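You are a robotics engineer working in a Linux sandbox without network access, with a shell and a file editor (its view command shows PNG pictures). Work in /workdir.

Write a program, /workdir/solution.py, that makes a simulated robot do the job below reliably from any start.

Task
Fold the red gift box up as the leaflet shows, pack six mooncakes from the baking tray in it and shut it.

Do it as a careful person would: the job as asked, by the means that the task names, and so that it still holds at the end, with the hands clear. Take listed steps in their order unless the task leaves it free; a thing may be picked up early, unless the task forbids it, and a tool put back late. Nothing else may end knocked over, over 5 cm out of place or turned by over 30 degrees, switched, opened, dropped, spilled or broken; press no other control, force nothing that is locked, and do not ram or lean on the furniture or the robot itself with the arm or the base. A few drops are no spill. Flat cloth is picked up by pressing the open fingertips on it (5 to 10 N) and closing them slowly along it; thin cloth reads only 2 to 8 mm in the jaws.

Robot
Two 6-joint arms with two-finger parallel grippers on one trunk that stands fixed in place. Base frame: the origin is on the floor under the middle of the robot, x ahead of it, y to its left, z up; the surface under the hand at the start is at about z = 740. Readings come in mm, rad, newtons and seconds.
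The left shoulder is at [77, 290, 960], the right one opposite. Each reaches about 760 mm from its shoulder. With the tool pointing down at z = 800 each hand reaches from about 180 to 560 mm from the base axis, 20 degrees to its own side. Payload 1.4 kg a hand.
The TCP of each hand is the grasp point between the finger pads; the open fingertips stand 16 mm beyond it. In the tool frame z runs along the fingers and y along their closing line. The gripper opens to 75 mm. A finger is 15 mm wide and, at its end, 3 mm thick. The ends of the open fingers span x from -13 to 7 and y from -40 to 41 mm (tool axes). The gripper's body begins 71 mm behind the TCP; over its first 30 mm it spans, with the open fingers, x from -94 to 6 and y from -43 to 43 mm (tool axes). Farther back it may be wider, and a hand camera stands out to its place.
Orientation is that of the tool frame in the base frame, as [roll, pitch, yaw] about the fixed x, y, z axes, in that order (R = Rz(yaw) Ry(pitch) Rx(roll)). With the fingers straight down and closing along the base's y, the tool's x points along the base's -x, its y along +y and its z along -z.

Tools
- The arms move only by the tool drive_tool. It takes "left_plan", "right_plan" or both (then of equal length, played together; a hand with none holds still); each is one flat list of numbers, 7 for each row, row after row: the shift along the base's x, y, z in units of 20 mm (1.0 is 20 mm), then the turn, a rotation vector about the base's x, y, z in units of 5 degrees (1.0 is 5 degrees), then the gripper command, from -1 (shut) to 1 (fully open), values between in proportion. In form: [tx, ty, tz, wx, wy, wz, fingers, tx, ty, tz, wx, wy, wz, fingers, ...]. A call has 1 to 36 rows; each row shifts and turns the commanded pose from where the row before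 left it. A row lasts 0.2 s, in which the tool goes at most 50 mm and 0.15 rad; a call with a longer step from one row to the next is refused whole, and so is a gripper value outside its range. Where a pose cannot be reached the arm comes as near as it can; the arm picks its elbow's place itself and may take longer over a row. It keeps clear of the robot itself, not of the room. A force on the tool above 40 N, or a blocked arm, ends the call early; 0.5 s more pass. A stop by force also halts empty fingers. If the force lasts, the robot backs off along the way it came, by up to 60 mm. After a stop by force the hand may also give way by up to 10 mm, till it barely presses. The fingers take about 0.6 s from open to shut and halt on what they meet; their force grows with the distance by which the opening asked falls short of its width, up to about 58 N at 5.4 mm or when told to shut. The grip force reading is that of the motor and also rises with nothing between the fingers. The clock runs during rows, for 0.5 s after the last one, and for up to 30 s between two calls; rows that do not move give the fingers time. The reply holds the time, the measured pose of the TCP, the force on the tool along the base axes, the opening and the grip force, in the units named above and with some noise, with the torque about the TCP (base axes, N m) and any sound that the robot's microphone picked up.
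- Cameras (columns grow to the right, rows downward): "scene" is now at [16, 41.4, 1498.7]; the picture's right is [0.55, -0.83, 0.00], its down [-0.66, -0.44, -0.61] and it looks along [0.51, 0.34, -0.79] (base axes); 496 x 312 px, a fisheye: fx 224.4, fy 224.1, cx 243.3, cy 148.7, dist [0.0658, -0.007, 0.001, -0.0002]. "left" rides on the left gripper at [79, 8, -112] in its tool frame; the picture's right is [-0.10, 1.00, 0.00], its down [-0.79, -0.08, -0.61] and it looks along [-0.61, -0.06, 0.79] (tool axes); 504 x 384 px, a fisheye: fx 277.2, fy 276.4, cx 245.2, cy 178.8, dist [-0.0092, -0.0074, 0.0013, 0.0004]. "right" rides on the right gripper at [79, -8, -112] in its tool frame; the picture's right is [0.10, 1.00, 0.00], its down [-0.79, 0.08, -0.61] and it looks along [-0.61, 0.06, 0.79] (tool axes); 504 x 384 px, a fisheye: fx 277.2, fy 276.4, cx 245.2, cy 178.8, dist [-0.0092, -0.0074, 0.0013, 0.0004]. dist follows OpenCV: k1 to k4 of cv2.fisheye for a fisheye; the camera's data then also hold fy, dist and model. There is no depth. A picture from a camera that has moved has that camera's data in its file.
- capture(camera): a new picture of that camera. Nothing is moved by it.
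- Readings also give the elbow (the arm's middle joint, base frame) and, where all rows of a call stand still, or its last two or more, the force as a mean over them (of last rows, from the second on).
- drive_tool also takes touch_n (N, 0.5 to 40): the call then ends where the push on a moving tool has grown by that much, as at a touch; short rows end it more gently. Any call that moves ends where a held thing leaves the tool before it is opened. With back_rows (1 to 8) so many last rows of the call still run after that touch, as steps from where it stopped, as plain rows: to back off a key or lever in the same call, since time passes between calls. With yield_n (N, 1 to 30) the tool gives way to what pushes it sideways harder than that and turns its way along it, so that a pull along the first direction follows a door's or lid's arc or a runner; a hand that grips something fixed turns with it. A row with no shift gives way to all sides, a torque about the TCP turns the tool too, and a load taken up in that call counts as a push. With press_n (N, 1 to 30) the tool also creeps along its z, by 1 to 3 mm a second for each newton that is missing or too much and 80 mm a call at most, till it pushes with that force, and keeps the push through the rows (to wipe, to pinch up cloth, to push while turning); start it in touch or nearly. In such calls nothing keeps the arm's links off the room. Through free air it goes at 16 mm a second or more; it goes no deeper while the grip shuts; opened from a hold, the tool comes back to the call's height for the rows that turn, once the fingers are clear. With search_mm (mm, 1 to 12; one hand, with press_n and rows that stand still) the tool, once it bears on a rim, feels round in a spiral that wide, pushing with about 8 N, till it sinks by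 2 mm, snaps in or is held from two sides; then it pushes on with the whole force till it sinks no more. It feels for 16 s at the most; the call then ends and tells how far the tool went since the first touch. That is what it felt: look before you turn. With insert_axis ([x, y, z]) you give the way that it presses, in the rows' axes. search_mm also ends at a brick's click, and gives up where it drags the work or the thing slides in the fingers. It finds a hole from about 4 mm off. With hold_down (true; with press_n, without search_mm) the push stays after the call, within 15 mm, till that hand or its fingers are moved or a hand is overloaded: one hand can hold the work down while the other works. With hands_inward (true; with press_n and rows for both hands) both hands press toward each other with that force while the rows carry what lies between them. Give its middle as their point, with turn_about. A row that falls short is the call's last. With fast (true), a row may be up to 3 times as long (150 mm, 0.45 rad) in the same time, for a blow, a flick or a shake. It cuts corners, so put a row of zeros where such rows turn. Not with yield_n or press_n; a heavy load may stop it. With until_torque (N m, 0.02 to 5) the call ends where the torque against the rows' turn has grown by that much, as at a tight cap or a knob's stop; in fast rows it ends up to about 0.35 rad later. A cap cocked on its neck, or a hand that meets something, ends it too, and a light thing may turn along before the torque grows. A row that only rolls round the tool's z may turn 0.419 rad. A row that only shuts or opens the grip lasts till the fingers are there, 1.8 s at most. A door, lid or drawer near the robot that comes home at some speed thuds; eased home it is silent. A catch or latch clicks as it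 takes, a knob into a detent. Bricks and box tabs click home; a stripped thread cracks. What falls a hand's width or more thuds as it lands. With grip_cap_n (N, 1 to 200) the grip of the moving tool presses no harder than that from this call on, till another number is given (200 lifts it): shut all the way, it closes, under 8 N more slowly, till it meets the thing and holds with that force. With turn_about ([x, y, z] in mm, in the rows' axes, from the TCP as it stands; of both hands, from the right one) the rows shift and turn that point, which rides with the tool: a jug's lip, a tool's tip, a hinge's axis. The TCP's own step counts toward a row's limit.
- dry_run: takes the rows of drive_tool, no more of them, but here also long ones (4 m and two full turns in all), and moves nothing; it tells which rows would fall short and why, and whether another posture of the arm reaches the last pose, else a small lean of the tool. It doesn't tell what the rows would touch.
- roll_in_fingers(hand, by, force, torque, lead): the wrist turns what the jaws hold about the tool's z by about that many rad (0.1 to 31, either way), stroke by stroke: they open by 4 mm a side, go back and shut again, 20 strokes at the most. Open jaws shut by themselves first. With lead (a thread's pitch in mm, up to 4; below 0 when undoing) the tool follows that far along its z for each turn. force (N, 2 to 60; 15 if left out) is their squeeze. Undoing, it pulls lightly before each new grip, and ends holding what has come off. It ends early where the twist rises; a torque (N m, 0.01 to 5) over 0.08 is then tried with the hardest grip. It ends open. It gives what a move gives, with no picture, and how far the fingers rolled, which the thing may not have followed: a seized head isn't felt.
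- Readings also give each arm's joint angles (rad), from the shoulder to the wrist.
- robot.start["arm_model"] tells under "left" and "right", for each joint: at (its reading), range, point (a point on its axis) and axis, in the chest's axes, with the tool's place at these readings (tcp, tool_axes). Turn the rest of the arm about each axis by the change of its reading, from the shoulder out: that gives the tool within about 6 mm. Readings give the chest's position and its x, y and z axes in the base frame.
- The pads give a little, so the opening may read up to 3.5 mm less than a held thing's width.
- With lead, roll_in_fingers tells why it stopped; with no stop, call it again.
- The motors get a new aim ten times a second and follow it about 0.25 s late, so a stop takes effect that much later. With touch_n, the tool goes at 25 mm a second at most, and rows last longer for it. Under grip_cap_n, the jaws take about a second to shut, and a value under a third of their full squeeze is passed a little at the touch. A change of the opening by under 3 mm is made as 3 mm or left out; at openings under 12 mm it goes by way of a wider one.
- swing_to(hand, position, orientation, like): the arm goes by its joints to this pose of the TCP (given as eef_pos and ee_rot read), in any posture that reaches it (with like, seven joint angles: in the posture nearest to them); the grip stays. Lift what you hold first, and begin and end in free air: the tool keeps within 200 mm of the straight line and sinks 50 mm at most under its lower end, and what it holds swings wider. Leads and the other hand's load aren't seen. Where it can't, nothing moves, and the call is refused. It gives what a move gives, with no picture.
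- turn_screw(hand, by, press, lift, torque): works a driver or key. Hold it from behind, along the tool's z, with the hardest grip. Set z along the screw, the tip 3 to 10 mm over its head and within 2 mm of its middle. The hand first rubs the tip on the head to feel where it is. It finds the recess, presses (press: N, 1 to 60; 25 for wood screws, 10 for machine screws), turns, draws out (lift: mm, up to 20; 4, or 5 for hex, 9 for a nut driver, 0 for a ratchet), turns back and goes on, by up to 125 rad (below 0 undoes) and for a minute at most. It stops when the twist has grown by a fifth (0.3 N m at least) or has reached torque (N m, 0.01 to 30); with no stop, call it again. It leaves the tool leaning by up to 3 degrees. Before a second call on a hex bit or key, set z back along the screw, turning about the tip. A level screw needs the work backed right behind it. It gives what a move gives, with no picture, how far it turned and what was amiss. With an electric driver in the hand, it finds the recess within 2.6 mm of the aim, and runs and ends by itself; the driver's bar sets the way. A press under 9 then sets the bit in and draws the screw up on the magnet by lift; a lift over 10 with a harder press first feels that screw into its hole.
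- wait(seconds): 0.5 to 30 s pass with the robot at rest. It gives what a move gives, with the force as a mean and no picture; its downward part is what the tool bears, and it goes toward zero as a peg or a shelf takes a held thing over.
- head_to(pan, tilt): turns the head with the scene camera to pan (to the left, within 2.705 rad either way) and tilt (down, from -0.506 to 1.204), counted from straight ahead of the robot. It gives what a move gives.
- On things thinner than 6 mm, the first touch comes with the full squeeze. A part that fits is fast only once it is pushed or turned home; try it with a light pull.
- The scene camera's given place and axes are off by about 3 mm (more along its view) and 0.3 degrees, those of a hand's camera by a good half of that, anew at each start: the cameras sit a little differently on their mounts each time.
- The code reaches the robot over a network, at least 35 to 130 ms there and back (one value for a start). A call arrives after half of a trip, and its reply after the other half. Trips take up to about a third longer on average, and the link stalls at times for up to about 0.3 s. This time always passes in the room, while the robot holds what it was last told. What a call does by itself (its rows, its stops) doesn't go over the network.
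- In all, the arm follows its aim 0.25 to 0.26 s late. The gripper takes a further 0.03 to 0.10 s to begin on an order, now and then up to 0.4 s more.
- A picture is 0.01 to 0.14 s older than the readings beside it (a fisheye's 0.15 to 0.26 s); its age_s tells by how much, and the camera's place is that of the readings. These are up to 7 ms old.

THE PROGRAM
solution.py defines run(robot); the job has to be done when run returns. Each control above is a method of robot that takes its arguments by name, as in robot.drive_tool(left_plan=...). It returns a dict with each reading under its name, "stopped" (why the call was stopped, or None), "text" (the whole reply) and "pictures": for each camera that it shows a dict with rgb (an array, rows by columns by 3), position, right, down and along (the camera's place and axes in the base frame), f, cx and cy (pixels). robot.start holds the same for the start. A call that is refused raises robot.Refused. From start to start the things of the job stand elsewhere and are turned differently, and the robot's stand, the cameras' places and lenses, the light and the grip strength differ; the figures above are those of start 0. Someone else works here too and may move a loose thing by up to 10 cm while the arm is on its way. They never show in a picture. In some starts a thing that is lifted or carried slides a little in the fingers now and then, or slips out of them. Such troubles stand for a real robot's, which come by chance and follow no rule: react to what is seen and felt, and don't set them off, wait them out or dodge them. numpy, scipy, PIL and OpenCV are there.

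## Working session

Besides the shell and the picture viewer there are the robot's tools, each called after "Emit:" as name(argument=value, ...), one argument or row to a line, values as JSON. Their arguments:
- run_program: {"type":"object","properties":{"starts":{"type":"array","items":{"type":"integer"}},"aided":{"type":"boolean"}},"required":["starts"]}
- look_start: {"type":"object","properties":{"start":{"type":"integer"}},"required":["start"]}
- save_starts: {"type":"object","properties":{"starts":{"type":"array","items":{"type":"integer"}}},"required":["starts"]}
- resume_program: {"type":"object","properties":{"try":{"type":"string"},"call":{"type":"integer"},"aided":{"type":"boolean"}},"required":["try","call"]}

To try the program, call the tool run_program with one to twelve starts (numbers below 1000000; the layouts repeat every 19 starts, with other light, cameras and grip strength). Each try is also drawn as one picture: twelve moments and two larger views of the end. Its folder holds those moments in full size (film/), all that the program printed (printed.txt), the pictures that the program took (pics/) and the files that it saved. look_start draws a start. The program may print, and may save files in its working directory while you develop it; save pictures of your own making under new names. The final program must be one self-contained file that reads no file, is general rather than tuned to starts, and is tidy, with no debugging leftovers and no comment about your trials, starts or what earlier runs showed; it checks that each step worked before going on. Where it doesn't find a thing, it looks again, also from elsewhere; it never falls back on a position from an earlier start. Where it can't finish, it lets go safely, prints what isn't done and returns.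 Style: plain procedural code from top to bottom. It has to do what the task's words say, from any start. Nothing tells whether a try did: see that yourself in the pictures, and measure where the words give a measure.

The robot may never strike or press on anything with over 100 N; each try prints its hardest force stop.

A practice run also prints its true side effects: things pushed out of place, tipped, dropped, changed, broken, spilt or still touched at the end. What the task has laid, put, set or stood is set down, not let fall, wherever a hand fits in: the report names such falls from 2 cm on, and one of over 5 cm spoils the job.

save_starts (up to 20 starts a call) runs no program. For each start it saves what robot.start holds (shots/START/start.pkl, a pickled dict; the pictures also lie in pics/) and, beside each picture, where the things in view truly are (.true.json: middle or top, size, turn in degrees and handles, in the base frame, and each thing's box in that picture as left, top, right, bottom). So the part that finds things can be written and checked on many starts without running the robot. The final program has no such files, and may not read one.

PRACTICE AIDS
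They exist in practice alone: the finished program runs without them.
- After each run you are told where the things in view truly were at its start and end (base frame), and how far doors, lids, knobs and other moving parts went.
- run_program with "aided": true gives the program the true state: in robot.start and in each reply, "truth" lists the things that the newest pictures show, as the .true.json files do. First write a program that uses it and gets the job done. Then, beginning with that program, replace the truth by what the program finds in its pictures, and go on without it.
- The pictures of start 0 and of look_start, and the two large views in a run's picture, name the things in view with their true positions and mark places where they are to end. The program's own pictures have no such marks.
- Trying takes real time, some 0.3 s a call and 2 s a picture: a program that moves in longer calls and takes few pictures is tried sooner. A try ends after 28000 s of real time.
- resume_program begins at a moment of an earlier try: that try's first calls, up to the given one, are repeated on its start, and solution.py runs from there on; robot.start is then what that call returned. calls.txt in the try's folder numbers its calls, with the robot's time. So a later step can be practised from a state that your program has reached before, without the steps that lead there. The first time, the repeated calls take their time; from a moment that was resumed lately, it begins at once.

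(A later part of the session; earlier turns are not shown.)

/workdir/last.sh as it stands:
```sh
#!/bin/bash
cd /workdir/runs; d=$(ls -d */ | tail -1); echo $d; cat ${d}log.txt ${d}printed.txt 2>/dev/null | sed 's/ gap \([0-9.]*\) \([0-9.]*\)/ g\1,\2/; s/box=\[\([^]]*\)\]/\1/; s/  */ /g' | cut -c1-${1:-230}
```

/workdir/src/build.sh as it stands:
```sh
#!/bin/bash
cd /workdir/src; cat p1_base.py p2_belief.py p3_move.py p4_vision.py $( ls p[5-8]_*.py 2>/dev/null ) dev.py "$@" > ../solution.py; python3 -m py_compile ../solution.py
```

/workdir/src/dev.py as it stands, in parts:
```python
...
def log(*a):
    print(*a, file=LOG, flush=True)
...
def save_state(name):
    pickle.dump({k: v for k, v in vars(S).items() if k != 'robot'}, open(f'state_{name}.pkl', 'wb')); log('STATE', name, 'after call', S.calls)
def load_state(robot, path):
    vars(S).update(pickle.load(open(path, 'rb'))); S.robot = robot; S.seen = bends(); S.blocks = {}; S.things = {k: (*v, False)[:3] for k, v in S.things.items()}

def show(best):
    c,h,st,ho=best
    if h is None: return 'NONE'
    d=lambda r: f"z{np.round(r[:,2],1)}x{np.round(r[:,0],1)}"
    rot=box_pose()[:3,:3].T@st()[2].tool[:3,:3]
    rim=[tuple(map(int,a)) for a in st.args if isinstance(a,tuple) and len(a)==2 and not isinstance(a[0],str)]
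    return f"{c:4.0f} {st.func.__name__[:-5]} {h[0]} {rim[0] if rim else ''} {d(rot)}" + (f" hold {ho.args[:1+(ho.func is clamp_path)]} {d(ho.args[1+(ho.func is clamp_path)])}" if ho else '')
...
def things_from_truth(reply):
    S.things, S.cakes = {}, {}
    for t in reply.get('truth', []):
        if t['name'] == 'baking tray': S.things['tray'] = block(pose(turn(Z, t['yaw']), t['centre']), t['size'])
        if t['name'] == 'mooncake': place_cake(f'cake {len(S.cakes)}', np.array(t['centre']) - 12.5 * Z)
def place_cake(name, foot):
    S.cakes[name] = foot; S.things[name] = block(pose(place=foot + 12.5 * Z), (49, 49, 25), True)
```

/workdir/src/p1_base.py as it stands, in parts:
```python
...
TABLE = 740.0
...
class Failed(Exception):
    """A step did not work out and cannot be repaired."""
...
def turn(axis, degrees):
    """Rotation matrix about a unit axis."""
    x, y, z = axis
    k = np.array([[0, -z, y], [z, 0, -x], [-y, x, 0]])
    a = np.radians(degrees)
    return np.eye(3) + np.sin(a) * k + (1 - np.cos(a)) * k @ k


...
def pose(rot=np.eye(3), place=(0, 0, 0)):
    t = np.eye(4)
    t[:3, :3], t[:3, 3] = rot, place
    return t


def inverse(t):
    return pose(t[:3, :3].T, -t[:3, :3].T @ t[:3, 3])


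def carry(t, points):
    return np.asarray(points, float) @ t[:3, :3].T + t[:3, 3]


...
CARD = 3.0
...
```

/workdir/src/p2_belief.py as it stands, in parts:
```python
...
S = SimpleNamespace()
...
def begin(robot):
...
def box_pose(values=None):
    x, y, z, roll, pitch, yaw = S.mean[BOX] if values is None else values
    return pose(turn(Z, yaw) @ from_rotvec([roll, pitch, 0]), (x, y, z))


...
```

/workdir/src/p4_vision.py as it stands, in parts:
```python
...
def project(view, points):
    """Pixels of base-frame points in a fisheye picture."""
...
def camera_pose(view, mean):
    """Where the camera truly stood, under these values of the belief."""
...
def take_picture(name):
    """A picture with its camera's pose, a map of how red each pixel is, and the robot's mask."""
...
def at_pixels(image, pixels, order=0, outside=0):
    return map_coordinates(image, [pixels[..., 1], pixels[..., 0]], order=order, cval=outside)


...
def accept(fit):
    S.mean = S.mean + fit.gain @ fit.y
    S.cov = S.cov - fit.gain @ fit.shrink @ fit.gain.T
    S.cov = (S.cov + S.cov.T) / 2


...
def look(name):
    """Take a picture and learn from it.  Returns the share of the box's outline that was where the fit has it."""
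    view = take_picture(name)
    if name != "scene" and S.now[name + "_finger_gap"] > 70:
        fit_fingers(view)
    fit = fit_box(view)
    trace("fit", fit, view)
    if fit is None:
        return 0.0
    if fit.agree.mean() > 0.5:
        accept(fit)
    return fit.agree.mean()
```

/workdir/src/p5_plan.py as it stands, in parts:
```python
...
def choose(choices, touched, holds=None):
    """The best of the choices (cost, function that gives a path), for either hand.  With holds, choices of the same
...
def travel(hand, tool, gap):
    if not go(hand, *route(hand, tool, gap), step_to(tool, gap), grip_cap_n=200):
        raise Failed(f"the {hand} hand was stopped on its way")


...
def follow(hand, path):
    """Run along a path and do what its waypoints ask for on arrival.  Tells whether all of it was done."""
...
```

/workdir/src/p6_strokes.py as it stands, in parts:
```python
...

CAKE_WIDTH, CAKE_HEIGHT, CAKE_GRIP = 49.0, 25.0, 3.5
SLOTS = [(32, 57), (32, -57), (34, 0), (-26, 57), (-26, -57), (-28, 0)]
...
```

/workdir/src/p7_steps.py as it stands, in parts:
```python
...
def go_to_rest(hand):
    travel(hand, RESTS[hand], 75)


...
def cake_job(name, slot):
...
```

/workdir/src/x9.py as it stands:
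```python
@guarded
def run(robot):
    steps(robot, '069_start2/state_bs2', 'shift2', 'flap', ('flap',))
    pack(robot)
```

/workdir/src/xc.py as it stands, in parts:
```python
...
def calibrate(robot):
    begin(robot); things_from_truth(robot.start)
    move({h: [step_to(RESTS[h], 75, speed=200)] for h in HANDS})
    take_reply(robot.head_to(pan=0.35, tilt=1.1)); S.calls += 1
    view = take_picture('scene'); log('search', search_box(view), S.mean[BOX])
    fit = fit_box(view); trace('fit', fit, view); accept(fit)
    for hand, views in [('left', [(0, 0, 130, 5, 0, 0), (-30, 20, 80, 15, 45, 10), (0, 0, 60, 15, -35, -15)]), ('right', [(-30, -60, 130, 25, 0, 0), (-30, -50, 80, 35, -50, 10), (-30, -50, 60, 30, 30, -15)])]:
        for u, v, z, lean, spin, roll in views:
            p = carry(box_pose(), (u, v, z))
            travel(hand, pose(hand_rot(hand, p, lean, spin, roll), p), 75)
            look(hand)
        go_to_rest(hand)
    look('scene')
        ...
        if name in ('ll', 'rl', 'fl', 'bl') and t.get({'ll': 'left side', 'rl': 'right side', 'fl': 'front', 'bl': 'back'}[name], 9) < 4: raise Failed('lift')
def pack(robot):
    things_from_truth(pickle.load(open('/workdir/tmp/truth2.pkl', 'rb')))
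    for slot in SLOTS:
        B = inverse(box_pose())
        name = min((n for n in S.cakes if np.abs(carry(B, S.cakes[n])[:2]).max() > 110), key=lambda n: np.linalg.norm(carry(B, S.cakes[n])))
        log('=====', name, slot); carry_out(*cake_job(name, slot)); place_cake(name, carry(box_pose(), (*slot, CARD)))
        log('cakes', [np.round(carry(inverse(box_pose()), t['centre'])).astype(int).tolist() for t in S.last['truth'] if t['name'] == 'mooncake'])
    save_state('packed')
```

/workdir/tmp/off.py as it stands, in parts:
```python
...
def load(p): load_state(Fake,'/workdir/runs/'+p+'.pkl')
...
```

View /workdir/tmp/m.png

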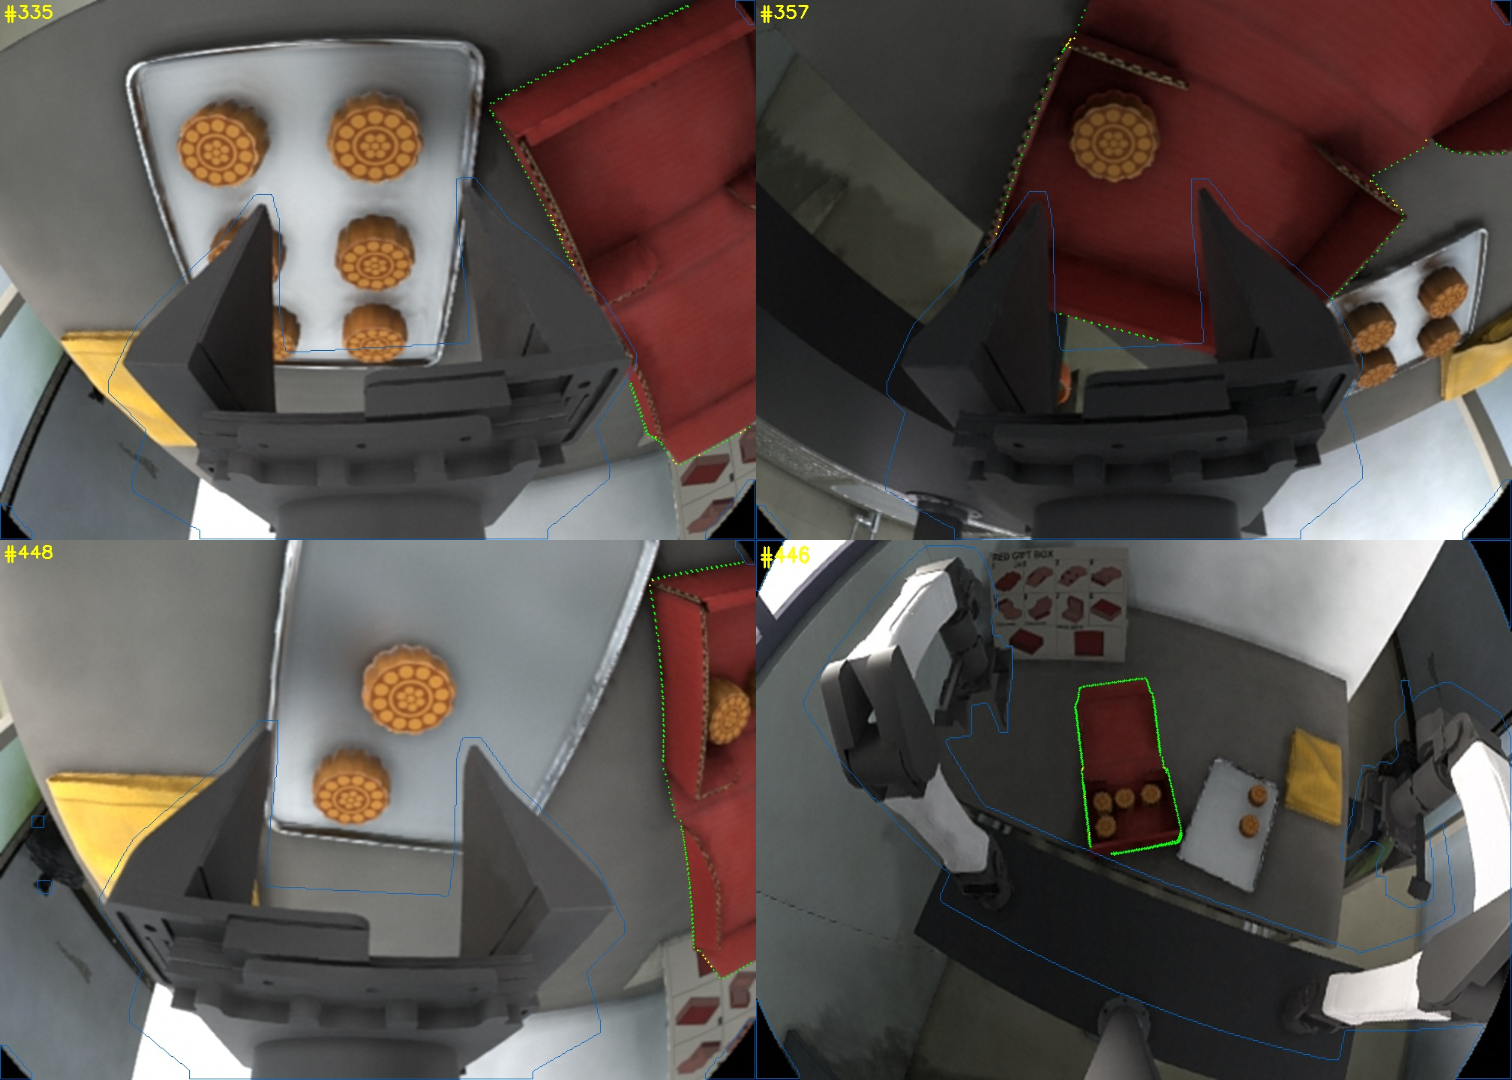

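```bash
cd /workdir; ls shots/0 shots/0/pics; python3 - <<'E'
import cv2,glob,numpy as np
ims=[]
for i in range(19):
    im=cv2.imread(glob.glob(f'/workdir/shots/{i}/pics/*scene.png')[0]); cv2.putText(im,str(i),(5,25),0,.8,(0,255,255),2); ims.append(im)
ims.append(ims[0]*0)
cv2.imwrite('/workdir/tmp/m.png',np.vstack([np.hstack([cv2.resize(x,(496,312)) for x in ims[r*4:r*4+4]]) for r in range(5)]))
E
```

```text
shots/0:
pics
start.pkl

shots/0/pics:
000_left.json
000_left.png
000_left.true.json
000_right.json
000_right.png
000_right.true.json
000_scene.json
000_scene.png
000_scene.true.json
```

View /workdir/tmp/m.png

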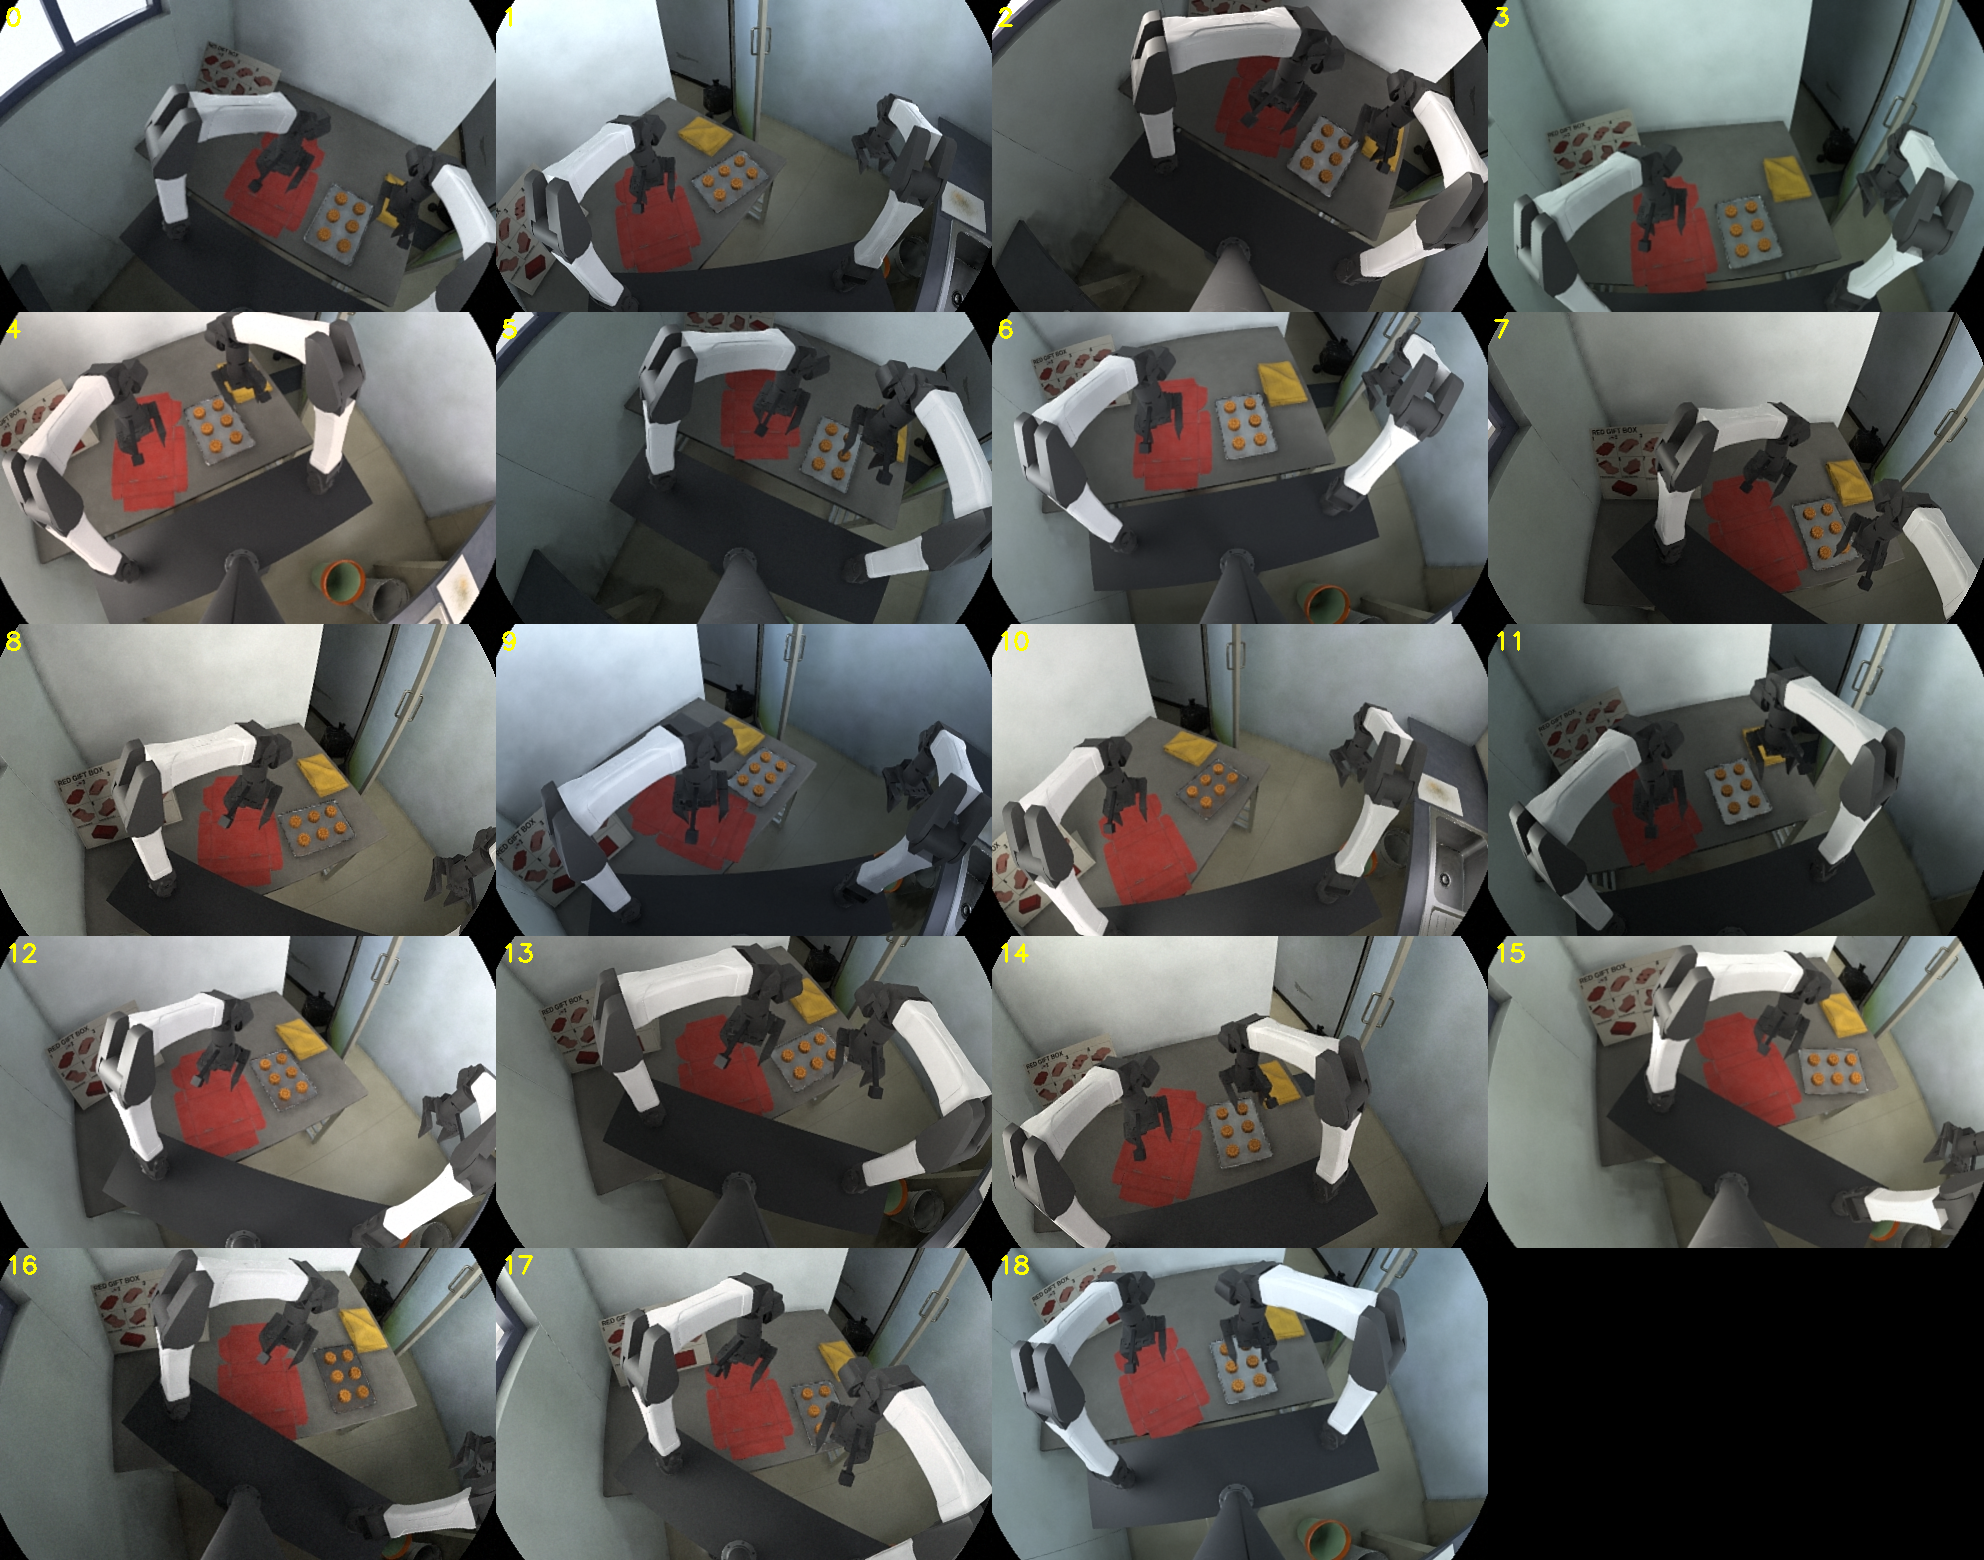

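```bash
cd /workdir/src; cat >> p4_vision.py <<'E'

CAKE_WIDTH, CAKE_HEIGHT = 49.0, 25.0
AROUND = np.array([turn(Z, a)[0] for a in range(0, 360, 15)])


def cake_scores(view, orange, feet):
    """How well the orange pixels show the outline of a cake that stands on each of these points."""
    ring = feet[:, None] + 24 * AROUND
    far = ((ring - view.pose[:3, 3]) * AROUND).sum(-1) > 0
    inner, outer, top = (at_pixels(orange, project(view, feet[:, None] + radius * AROUND + height * Z), 1, np.nan)
                         for radius, height in ((19, CAKE_HEIGHT * far[..., None]), (28, CAKE_HEIGHT * far[..., None]), (12, CAKE_HEIGHT)))
    edge = inner * (1 - outer)
    seen = np.isfinite(edge).sum(1)
    return np.where(seen > 14, np.nansum(edge, 1) / (seen + 1) * np.nan_to_num(top, nan=0.8).mean(1) ** 2, 0)


def find_cakes(view):
    """The points on which mooncakes stand."""
    r, g, b = np.moveaxis(view.smooth, 2, 0)
    hue = (g - b) / (r - b + 1e-3)
    orange = ((r - b > 0.4 * r + 4) & (hue > 0.24) & (hue < 0.85)).astype(np.float32)
    orange[view.hidden] = np.nan
    feet = np.mgrid[130:800:5, -450:550:5, TABLE + 3.5:TABLE + 4].reshape(3, -1).T
    feet = feet[at_pixels(orange, project(view, feet + CAKE_HEIGHT * Z)) == 1]
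    scores, cakes = cake_scores(view, orange, feet), []
    while len(feet) and scores.max() > 0.4:
        near = feet[scores.argmax()] + np.mgrid[-7:8, -7:8, 0:1].reshape(3, -1).T
        weights = cake_scores(view, orange, near)
        cakes.append(np.average(near, 0, np.maximum(weights - 0.85 * weights.max(), 0)))
        scores[np.linalg.norm(feet - cakes[-1], axis=1) < 42] = 0
    return cakes
E
python3 - <<'E'
s=open('/workdir/src/p6_strokes.py').read()
s=s.replace("CAKE_WIDTH, CAKE_HEIGHT, CAKE_GRIP = 49.0, 25.0, 3.5","CAKE_GRIP = 3.0")
open('/workdir/src/p6_strokes.py','w').write(s)
E
./build.sh xc.py x9.py; cd ../tmp; cat >> off.py <<'E'
import json, glob
class Shot:
    def __init__(s, st): s.start = st
    def capture(s, camera): return s.start
def start_view(i, cam='scene'):
    st = pickle.load(open(f'/workdir/shots/{i}/start.pkl','rb')); begin(Shot(st))
    return take_picture(cam), json.load(open(f'/workdir/shots/{i}/pics/000_{cam}.true.json'))['things']
E
cat > t6.py <<'E'
exec(open('/workdir/tmp/off.py').read())
for i in range(19):
    o=[]
    true=np.array([t['centre'][:2] for t in start_view(i)[1] if t['name']=='mooncake'])
    for cam in ('scene','left','right'):
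        v,_=start_view(i,cam); t=time.time(); c=find_cakes(v)
        e=[np.linalg.norm(true-x[:2],axis=1).min() for x in c]
        o.append(f"{cam[0]}{len(c)} {np.round(e).astype(int)}")
    print(i,len(true),*o, round(time.time()-t,2))
E
OMP_NUM_THREADS=1 python3 t6.py
```

```text
0 6 s5 [13 12 12 12 11] l6 [ 15  19  22  44  33 182] r6 [ 2  3  8  5  4 87] 0.02
1 6 s6 [11  9  9 10  8 10] l3 [14 18 15] r5 [ 35  31  42  39 123] 0.04
2 6 s6 [ 7  4  9 10 11 12] l3 [25 23 17] r6 [ 8 10  7 13 11 12] 0.02
3 6 s8 [  1   3   3   2   2   4 241 310] l7 [ 14  20  17  23  26 253  90] r7 [ 43  41  41  36  57  45 247] 0.02
4 6 s6 [5 5 5 4 5 5] l6 [ 20  23  19  25  27 125] r6 [ 7 10  8 11 13 84] 0.02
5 6 s4 [7 7 6 6] l6 [ 28  38  32  47  53 173] r7 [  7   6   8   8  10   8 233] 0.02
6 6 s7 [  6   6   6   5   6   4 206] l5 [17 18 23 28 24] r7 [ 33  24  35  27 118  16  43] 0.02
7 6 s5 [11 11 12 11 12] l4 [29 38 39 29] r5 [15 14 16 17 19] 0.02
8 6 s7 [  5   6   5   6   5   5 177] l3 [3 3 4] r4 [29 32 36 37] 0.02
9 6 s3 [3 4 4] l0 [] r2 [21 28] 0.01
10 6 s6 [7 7 8 7 7 7] l3 [13 14 24] r6 [11 19 18 98 23 13] 0.02
11 6 s6 [5 6 7 8 6 6] l3 [68 45 66] r7 [  3   6   2   7   7   3 102] 0.02
12 6 s6 [1 1 2 1 1 2] l2 [19 21] r7 [  9  10  16  18  14  14 109] 0.03
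13 6 s5 [6 6 6 7 7] l2 [16 17] r5 [14 16 21 23 20] 0.02
14 6 s5 [ 8  9  8  8 10] l7 [  7  10   8   9  10  11 192] r7 [  8   6  11  14  10  15 129] 0.03
15 6 s7 [  4   3   3   4   4   4 136] l3 [37 23 29] r4 [33 39 36 37] 0.02
16 6 s6 [10 10 13 10 11 11] l2 [21 26] r5 [ 38 175  23  22  38] 0.02
17 6 s3 [3 3 1] l4 [22 20 17 25] r5 [ 8 11  9 12  8] 0.02
18 6 s1 [4] l8 [ 10  15  18  11   5   7 289 222] r7 [ 29  31  36  36  45  47 256] 0.02
```

```bash
cd /workdir/src; python3 - <<'E'
s=open('p4_vision.py').read()
s=s.replace('''    orange = ((r - b > 0.4 * r + 4) & (hue > 0.24) & (hue < 0.85)).astype(np.float32)
    orange[view.hidden] = np.nan
''','''    warm = (r - b > 0.4 * r + 4) & (hue > 0.24)
    yellow = cv2.blur((warm & (hue > 0.72)).astype(np.float32), (7, 7)) > 0.6
    orange = np.where(view.hidden, np.nan, warm).astype(np.float32)
''')
s=s.replace('''    feet = feet[at_pixels(orange, project(view, feet + CAKE_HEIGHT * Z)) == 1]
''','''    feet = feet[at_pixels(orange * ~yellow, project(view, feet + CAKE_HEIGHT * Z)) == 1]
''')
open('p4_vision.py','w').write(s)
E
./build.sh xc.py x9.py; cd ../tmp; cat > t6.py <<'E'
exec(open('/workdir/tmp/off.py').read())
good=[];bad=[]
for i in range(19):
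    true=np.array([t['centre'][:2] for t in start_view(i)[1] if t['name']=='mooncake'])
    for cam in ('scene','left','right'):
        v,_=start_view(i,cam); c=find_cakes(v)
        r, g, b = np.moveaxis(v.smooth, 2, 0); hue = (g - b) / (r - b + 1e-3)
        o=np.where(v.hidden,np.nan,(r - b > 0.4 * r + 4) & (hue > 0.24)).astype(np.float32)
        for x in c:
            e=np.linalg.norm(true-x[:2],axis=1).min(); h=np.median(at_pixels(hue,project(v,x+25*Z+12*AROUND)))
            (good if e<70 else bad).append((i,cam[0],round(e),round(float(cake_scores(v,o,x[None])[0]),2),round(float(h),2)))
print(len(good),bad); g=np.array([x[3:] for x in good]); print(np.percentile(g*100,[0,5,50,95,100],axis=0))
E
OMP_NUM_THREADS=1 python3 t6.py
```

```text
262 [(1, 'r', 123, 0.47, 0.69), (3, 'l', 253, 0.48, 0.69), (3, 'l', 90, 0.44, 0.7), (8, 's', 177, 0.41, 0.69), (12, 'r', 109, 0.49, 0.7), (14, 'l', 192, 0.46, 0.68), (14, 'r', 129, 0.43, 0.7), (15, 's', 136, 0.42, 0.7), (16, 'r', 175, 0.59, 0.72)]
[[42.  0.]
 [46. 48.]
 [76. 51.]
 [96. 55.]
 [96. 58.]]
```

```bash
cd /workdir/src; python3 - <<'E'
s=open('p4_vision.py').read()
s=s.replace("(hue > 0.72)).astype(np.float32), (7, 7)) > 0.6","(hue > 0.63)).astype(np.float32), (7, 7)) > 0.5")
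s=s.replace('''    view = take_picture(name)
    if name != "scene" and''','''    S.view = view = take_picture(name)
    if name != "scene" and''')
s=s.replace('''        accept(fit)
    return fit.agree.mean()''','''        accept(fit)
    view.pose = camera_pose(view, S.mean)
    return fit.agree.mean()''')
open('p4_vision.py','w').write(s)
s=open('xc.py').read()
i=s.index('def pack')
s=s[:i]+'''def pack(robot, slots=SLOTS):
    things_from_truth(pickle.load(open('/workdir/tmp/truth2.pkl', 'rb')))
    look('scene')
    for slot in slots:
        B = inverse(box_pose())
        for n in list(S.cakes): del S.things[n], S.cakes[n]
        for c in find_cakes(S.view): place_cake(f'cake {len(S.cakes)}', c)
        log('seen', [np.round(carry(B, c)[:2]).astype(int).tolist() for c in S.cakes.values()])
        name = min((n for n in S.cakes if np.abs(carry(B, S.cakes[n])[:2]).max() > 110), key=lambda n: np.linalg.norm(carry(B, S.cakes[n])))
        log('=====', name, slot)
        for _ in range(3):
            c, touched, _h = cake_job(name, slot)
            cost, hand, stroke, _h = choose(c, ('table', *touched)); log('PLAN', show((cost, hand, stroke, None)))
            travel(hand, stroke()[0].tool, 72); look(hand)
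            near = min(find_cakes(S.view), key=lambda c: np.linalg.norm(c - S.cakes[name])); off = near - S.cakes[name]; log('off', off)
            place_cake(name, near)
            if np.linalg.norm(off) < 12: break
        if not follow(hand, stroke()): raise Failed('stopped')
        go_to_rest(hand); look('scene')
        log('cakes', [np.round(carry(inverse(box_pose()), t['centre'])).astype(int).tolist()[:2] for t in S.last['truth'] if t['name'] == 'mooncake'])
    place_cake(name, carry(box_pose(), (*slot, CARD)))
    S.view = None; save_state('packed')
'''
open('xc.py','w').write(s)
s=open('dev.py').read()
s=s.replace("if k != 'robot'}","if k not in ('robot', 'view')}").replace("S.robot = robot; S.seen","S.robot = robot; S.stepwise = 0; S.seen")
open('dev.py','w').write(s)
E
cat > x9.py <<'E'
@guarded
def run(robot):
    load_state(robot, '/workdir/runs/070_start2/state_flap.pkl')
    pack(robot)
E
./build.sh xc.py x9.py
```

```text
(no output)
```

Emit:
resume_program(
  try="070_start2",
  call=333,
  aided=true,
)

```text
start 2: the program ran to its end; ended at 874 s after 68 calls; force stops 0; side effects: mooncake was let fall 2 cm into its place; picture: runs/071_start2/film.png
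truly, at the start (base frame, mm): red gift box middle [438.0, 181.0, 741.0], turned -72.0 degrees; mooncake middle [402.0, -154.0, 756.0], turned 135.0 degrees; red gift box inside top [439.0, 182.0, 743.0], turned -72.0 degrees; mooncake middle [322.0, -145.0, 756.0], turned 101.0 degrees; mooncake middle [410.0, -74.0, 756.0], turned 118.0 degrees; mooncake middle [330.0, -66.0, 756.0], turned 84.0 degrees; mooncake middle [489.0, -82.0, 756.0], turned 152.0 degrees; mooncake middle [481.0, -162.0, 756.0], turned 169.0 degrees; baking tray middle [406.0, -114.0, 746.0], turned -96.0 degrees; red gift box inner wall middle [289.0, 133.0, 741.0], turned to -0.0 degrees (shut 90.0, open 0.0); red gift box wall top middle [315.0, 142.0, 741.0], turned to -0.0 degrees (shut 90.0, open 0.0); red gift box front wall middle [341.0, 150.0, 741.0], turned to -0.0 degrees (shut 90.0, open 0.0); red gift box right front ear middle [379.0, 30.0, 741.0], turned to -0.0 degrees (shut 90.0, open 0.0); red gift box left front ear middle [302.0, 270.0, 741.0], turned to -0.0 degrees (shut 90.0, open 0.0); red gift box right side middle [476.0, 61.0, 741.0], turned to 0.0 degrees (shut 90.0, open 0.0); yellow t-shirt middle [616.0, -312.0, 752.0], its own corners (two of the hem, then the upper outer ends) [[491.0, -241.0, 742.0], [504.0, -238.0, 752.0], [592.0, -322.0, 756.0], [597.0, -338.0, 745.0]], the middle of its top edge [518.0, -383.0, 749.0], 25% lying open
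truly, at the end (base frame, mm): red gift box middle [347.0, 121.0, 741.0], turned -59.0 degrees; mooncake middle [340.0, 186.0, 755.0], turned -35.0 degrees; red gift box inside top [348.0, 122.0, 743.0], turned -59.0 degrees; mooncake middle [391.0, 91.0, 755.0], turned 127.0 degrees; mooncake middle [362.0, 143.0, 755.0], turned 151.0 degrees; mooncake middle [317.0, -126.0, 756.0], turned 95.0 degrees; mooncake middle [402.0, -154.0, 756.0], turned 135.0 degrees; mooncake middle [481.0, -162.0, 756.0], turned 169.0 degrees; red gift box right side middle [399.0, 33.0, 766.0], turned to 88.8 degrees (shut 90.0, open 0.0); red gift box wall top middle [283.0, 83.0, 791.0], turned to 81.7 degrees (shut 90.0, open 0.0); baking tray middle [406.0, -114.0, 746.0], turned -96.0 degrees; red gift box front wall middle [281.0, 82.0, 766.0], turned to 89.5 degrees (shut 90.0, open 0.0); red gift box inner wall middle [287.0, 85.0, 767.0], turned to 97.3 degrees (shut 90.0, open 0.0); red gift box right back ear middle [450.0, 95.0, 767.0], turned to 83.3 degrees (shut 90.0, open 0.0); red gift box back wall middle [431.0, 170.0, 754.0], turned to 31.7 degrees (shut 90.0, open 0.0); red gift box left side middle [295.0, 208.0, 766.0], turned to 91.1 degrees (shut 90.0, open 0.0)
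truly, parts that move: red gift box inner wall turns from 90 (shut) to 0 (open) degrees: -0 at the start, -0 to 98.4 on the way, 97.3 at the end; red gift box wall top turns from 90 (shut) to 0 (open) degrees: -0 at the start, -0 to 82.1 on the way, 81.7 at the end; red gift box front wall turns from 90 (shut) to 0 (open) degrees: -0 at the start, -0 to 90.1 on the way, 89.5 at the end; red gift box right front ear turns from 90 (shut) to 0 (open) degrees: -0 at the start, -0 to 89.7 on the way, 89.6 at the end; red gift box left front ear turns from 90 (shut) to 0 (open) degrees: -0 at the start, -0 to -0 on the way, -0 at the end; red gift box right side turns from 90 (shut) to 0 (open) degrees: 0 at the start, 0 to 88.9 on the way, 88.8 at the end; red gift box left side turns from 90 (shut) to 0 (open) degrees: 91.1 at the start, 91.1 to 91.1 on the way, 91.1 at the end; red gift box left lid wing turns from 90 (shut) to 0 (open) degrees: 101.6 at the start, 101.5 to 101.6 on the way, 101.5 at the end
```

```bash
cd /workdir; ./last.sh | grep -E "^cakes|^seen|^off|STATE|PLAN|rror|Fail|line" | tail -30;  ./last.sh | grep -E "g4[0-9]" | cut -c1-100 | sed -n '1~9p'
```

```text
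seen [[-148, -228], [30, -254], [-38, -207], [-81, -275], [-104, -158], [-19, -317]]
PLAN 0 cake l (32, 57) z[ 0. -0. -1.]x[-0.9 0.5 -0. ]
off [ 7.2 -1.8 0. ]
cakes [[30, 53], [-146, -232], [-34, -213], [31, -260], [-16, -325], [-81, -279]]
seen [[30, 60], [-148, -228], [30, -254], [-81, -275], [-38, -207], [-19, -317]]
PLAN 2 cake l (32, -57) z[ 0. -0. -1.]x[-0.9 -0.3 -0. ]
off [5.1 1.2 0. ]
cakes [[36, 47], [32, -61], [-146, -232], [31, -260], [-16, -325], [-81, -279]]
seen [[34, -57], [36, 53], [-148, -228], [30, -254], [-81, -274], [-19, -317]]
PLAN 4 cake l (34, 0) z[ 0.1 -0.4 -0.9]x[-0.3 0.9 -0.4]
off [ 2.6 -1.6 0. ]
cakes [[36, 47], [32, -61], [33, -2], [-146, -232], [-16, -325], [-81, -279]]
seen [[34, -57], [32, 3], [36, 54], [-148, -228], [-81, -275], [-20, -317]]
PLAN 3 cake l (-26, 57) z[-0.1 -0. -1. ]x[-1. -0.2 0.1]
off [-1.3 1.1 0. ]
 File "solution.py", line 1597, in run
 File "solution.py", line 1647, in run
 File "solution.py", line 1639, in pack
 if not follow(hand, stroke()): raise Failed('stopped')
<run_path>.Failed: stopped
#342 t=766 l tip [ -99.6 -161.3 11.3] e [-0.7 2. -1.2] [] F [-0.8 1.5 1.6] g47.2,1.5 | 338 124 741 2
#365 t=811 l tip [ 31.6 -56.6 74.4] e [-0.4 0.4 -1.6] [] F [-0. 0.4 -1.9] g47.5,2.1 | 338 124 741 29
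#398 t=870 l tip [-150.1 -225.6 12.8] e [-0.6 0.9 0.2] [] F [0. 0.4 1.7] g47.2,2.2 | 347 121 741 31 
```

```bash
cd /workdir; ./last.sh 260 | sed -n '/cake.*(32, -57)/,/^cakes/p' | cut -c1-200 | tail -16;  ./last.sh 300 | tail -22 | head -12
```

```text
#359 t=800 l tip [ -32.6 -210. 45.5] e [ 0.8 -1.1 1. ] [] F [ 1.3 -4. -0.7] g65.1,0.0 | 338 124 741 29 0 rs=89 rfe=90 rw=98 
#360 t=801 l tip [ -33.4 -210.2 45.4] e [-0. -1.2 0.9] [] F [ 0.7 -2. 0.3] g65.1,0.0 | 338 124 741 29 0 rs=89 rfe=90 rw=98 
#361 t=802 l tip [ -33.7 -208.1 13.9] e [-0.3 0.8 1.4] [] F [-0.1 0.3 0.4] g65.1,0.1 | 338 124 741 29 0 rs=89 rfe=90 rw=98 
#362 t=805 l tip [ -33.3 -207.3 11.8] e [ 0.1 1.6 -0.7] [] F [0.6 1.5 0.4] g47.5,2.3 | 338 124 741 29 0 rs=89 rfe=90 rw=98 
wait 338 124 741 29 0 rs=89 rfe=90 rw=98
#364 t=810 l tip [ 31.6 -53.5 72.6] e [-0.4 3.5 -3.4] [] F [ 3.3 -4.3 -1.3] g47.5,2.5 | 338 124 741 29 0 rs=89 rfe=90 
#365 t=811 l tip [ 31.6 -56.6 74.4] e [-0.4 0.4 -1.6] [] F [-0. 0.4 -1.9] g47.5,2.1 | 338 124 741 29 0 rs=89 rfe=90 rw=98 
#366 t=812 l tip [ 32.1 -56.6 77.4] e [0.1 0.4 1.4] [] F [ 2. -1.9 -2.7] g47.5,2.1 | 338 124 741 29 0 rs=89 rfe=90 rw=98 
#367 t=813 l tip [ 31.1 -56.2 75.4] e [-0.9 0.8 -0.6] [] F [ 0.6 -0.4 0.5] g47.5,2.1 | 338 124 741 29 0 rs=89 rfe=90 rw=98 
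#368 t=814 l tip [ 31.1 -56. 75.4] e [-0.9 1. -0.6] [] F [-2.6 2.7 -0.1] g47.5,2.1 | 338 124 741 29 0 rs=89 rfe=90 rw=98 
#369 t=817 l tip [ 32. -57.9 14.5] e [-0. -0.9 3.5] [] F [-1.3 1.6 3.1] g43.9,1.6 | 338 124 748 30 5 rbe=83 rs=89 rfe=90 
#370 t=819 l tip [ 32.4 -57.6 13.9] e [ 0.4 -0.6 2.9] [] F [-1.3 -0.6 3.3] g55.6,0.1 | 347 121 741 31 0 rbe=83 rs=89 rfe=90 
#371 t=821 l tip [ 31.6 -56.1 89.2] e [-0.4 0.9 -2.8] [] F [-0.3 -2. -1.6] g55.6,0.0 | 347 121 741 31 0 rbe=83 rs=89 rfe=90 
#372 t=824 l tip [ 97.2 270.6 245.1] e [ 1.6 -0. 1.1] [] F [ 1.7 -0.1 0.7] g75.0,0.0 | 347 121 741 31 0 lw=102 
#373 look scene n=372 ok=0.49 chi=0 box [332.5 127.7 30. ] | 347 121 741 31 0 lw=102
cakes [[36, 47], [32, -61], [-146, -232], [31, -260], [-16, -325], [-81, -279]]
off [-1.3 1.1 0. ]
#393 t=862 l tip [-151. -227.4 47.4] e [-1.5 -0.9 2.8] [] F [ 0.9 -5. 0.7] g65.9,0.0 | 347 121 741 31 0 rfe=90 rs=89 rbe=83 
#394 t=863 l tip [-150.4 -224.9 40.4] e [-0.8 1.6 -4.2] [] F [-0.4 -0.8 1.1] g65.9,0.2 | 347 121 741 31 0 rfe=90 rs=89 rbe=83 
#395 t=864 l tip [-149.3 -225.8 42.6] e [ 0.2 0.7 -2. ] [] F [ 0.5 -1.5 -1.3] g65.9,0.1 | 347 121 741 31 0 rfe=90 rs=89 rbe=83 
#396 t=865 l tip [-149.6 -225.8 44.5] e [-0. 0.7 -0.1] [] F [-0.2 1. -1.3] g65.9,0.0 | 347 121 741 31 0 rfe=90 rs=89 rbe=83 
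#397 t=866 l tip [-149.9 -226.5 15.3] e [-0.4 -0. 2.7] [] F [ 0.9 -0.9 0.8] g65.9,0.0 | 347 121 741 31 0 rfe=90 rs=89 rbe=83 
#398 t=870 l tip [-150.1 -225.6 12.8] e [-0.6 0.9 0.2] [] F [0. 0.4 1.7] g47.2,2.2 | 347 121 741 31 0 rfe=90 rs=89 rbe=83 
wait 347 121 741 31 0 rfe=90 rs=89 rbe=83
#400 t=874 l tip [-112.4 -136.8 72.6] e 0 F [-1.5 3.5 -1.3] g19.9,0.0 stopped in row 8 (left hand): the held thing left the tool; the commanded pose is now the measured one | 347 121 741 31 0 rfe=90 rs=89 rbe=83 ['stopped in row 8 (left hand): the held thing left the tool; the commanded pose is now 
Traceback (most recent call last):
 File "solution.py", line 1597, in run
 try: f(robot)
```

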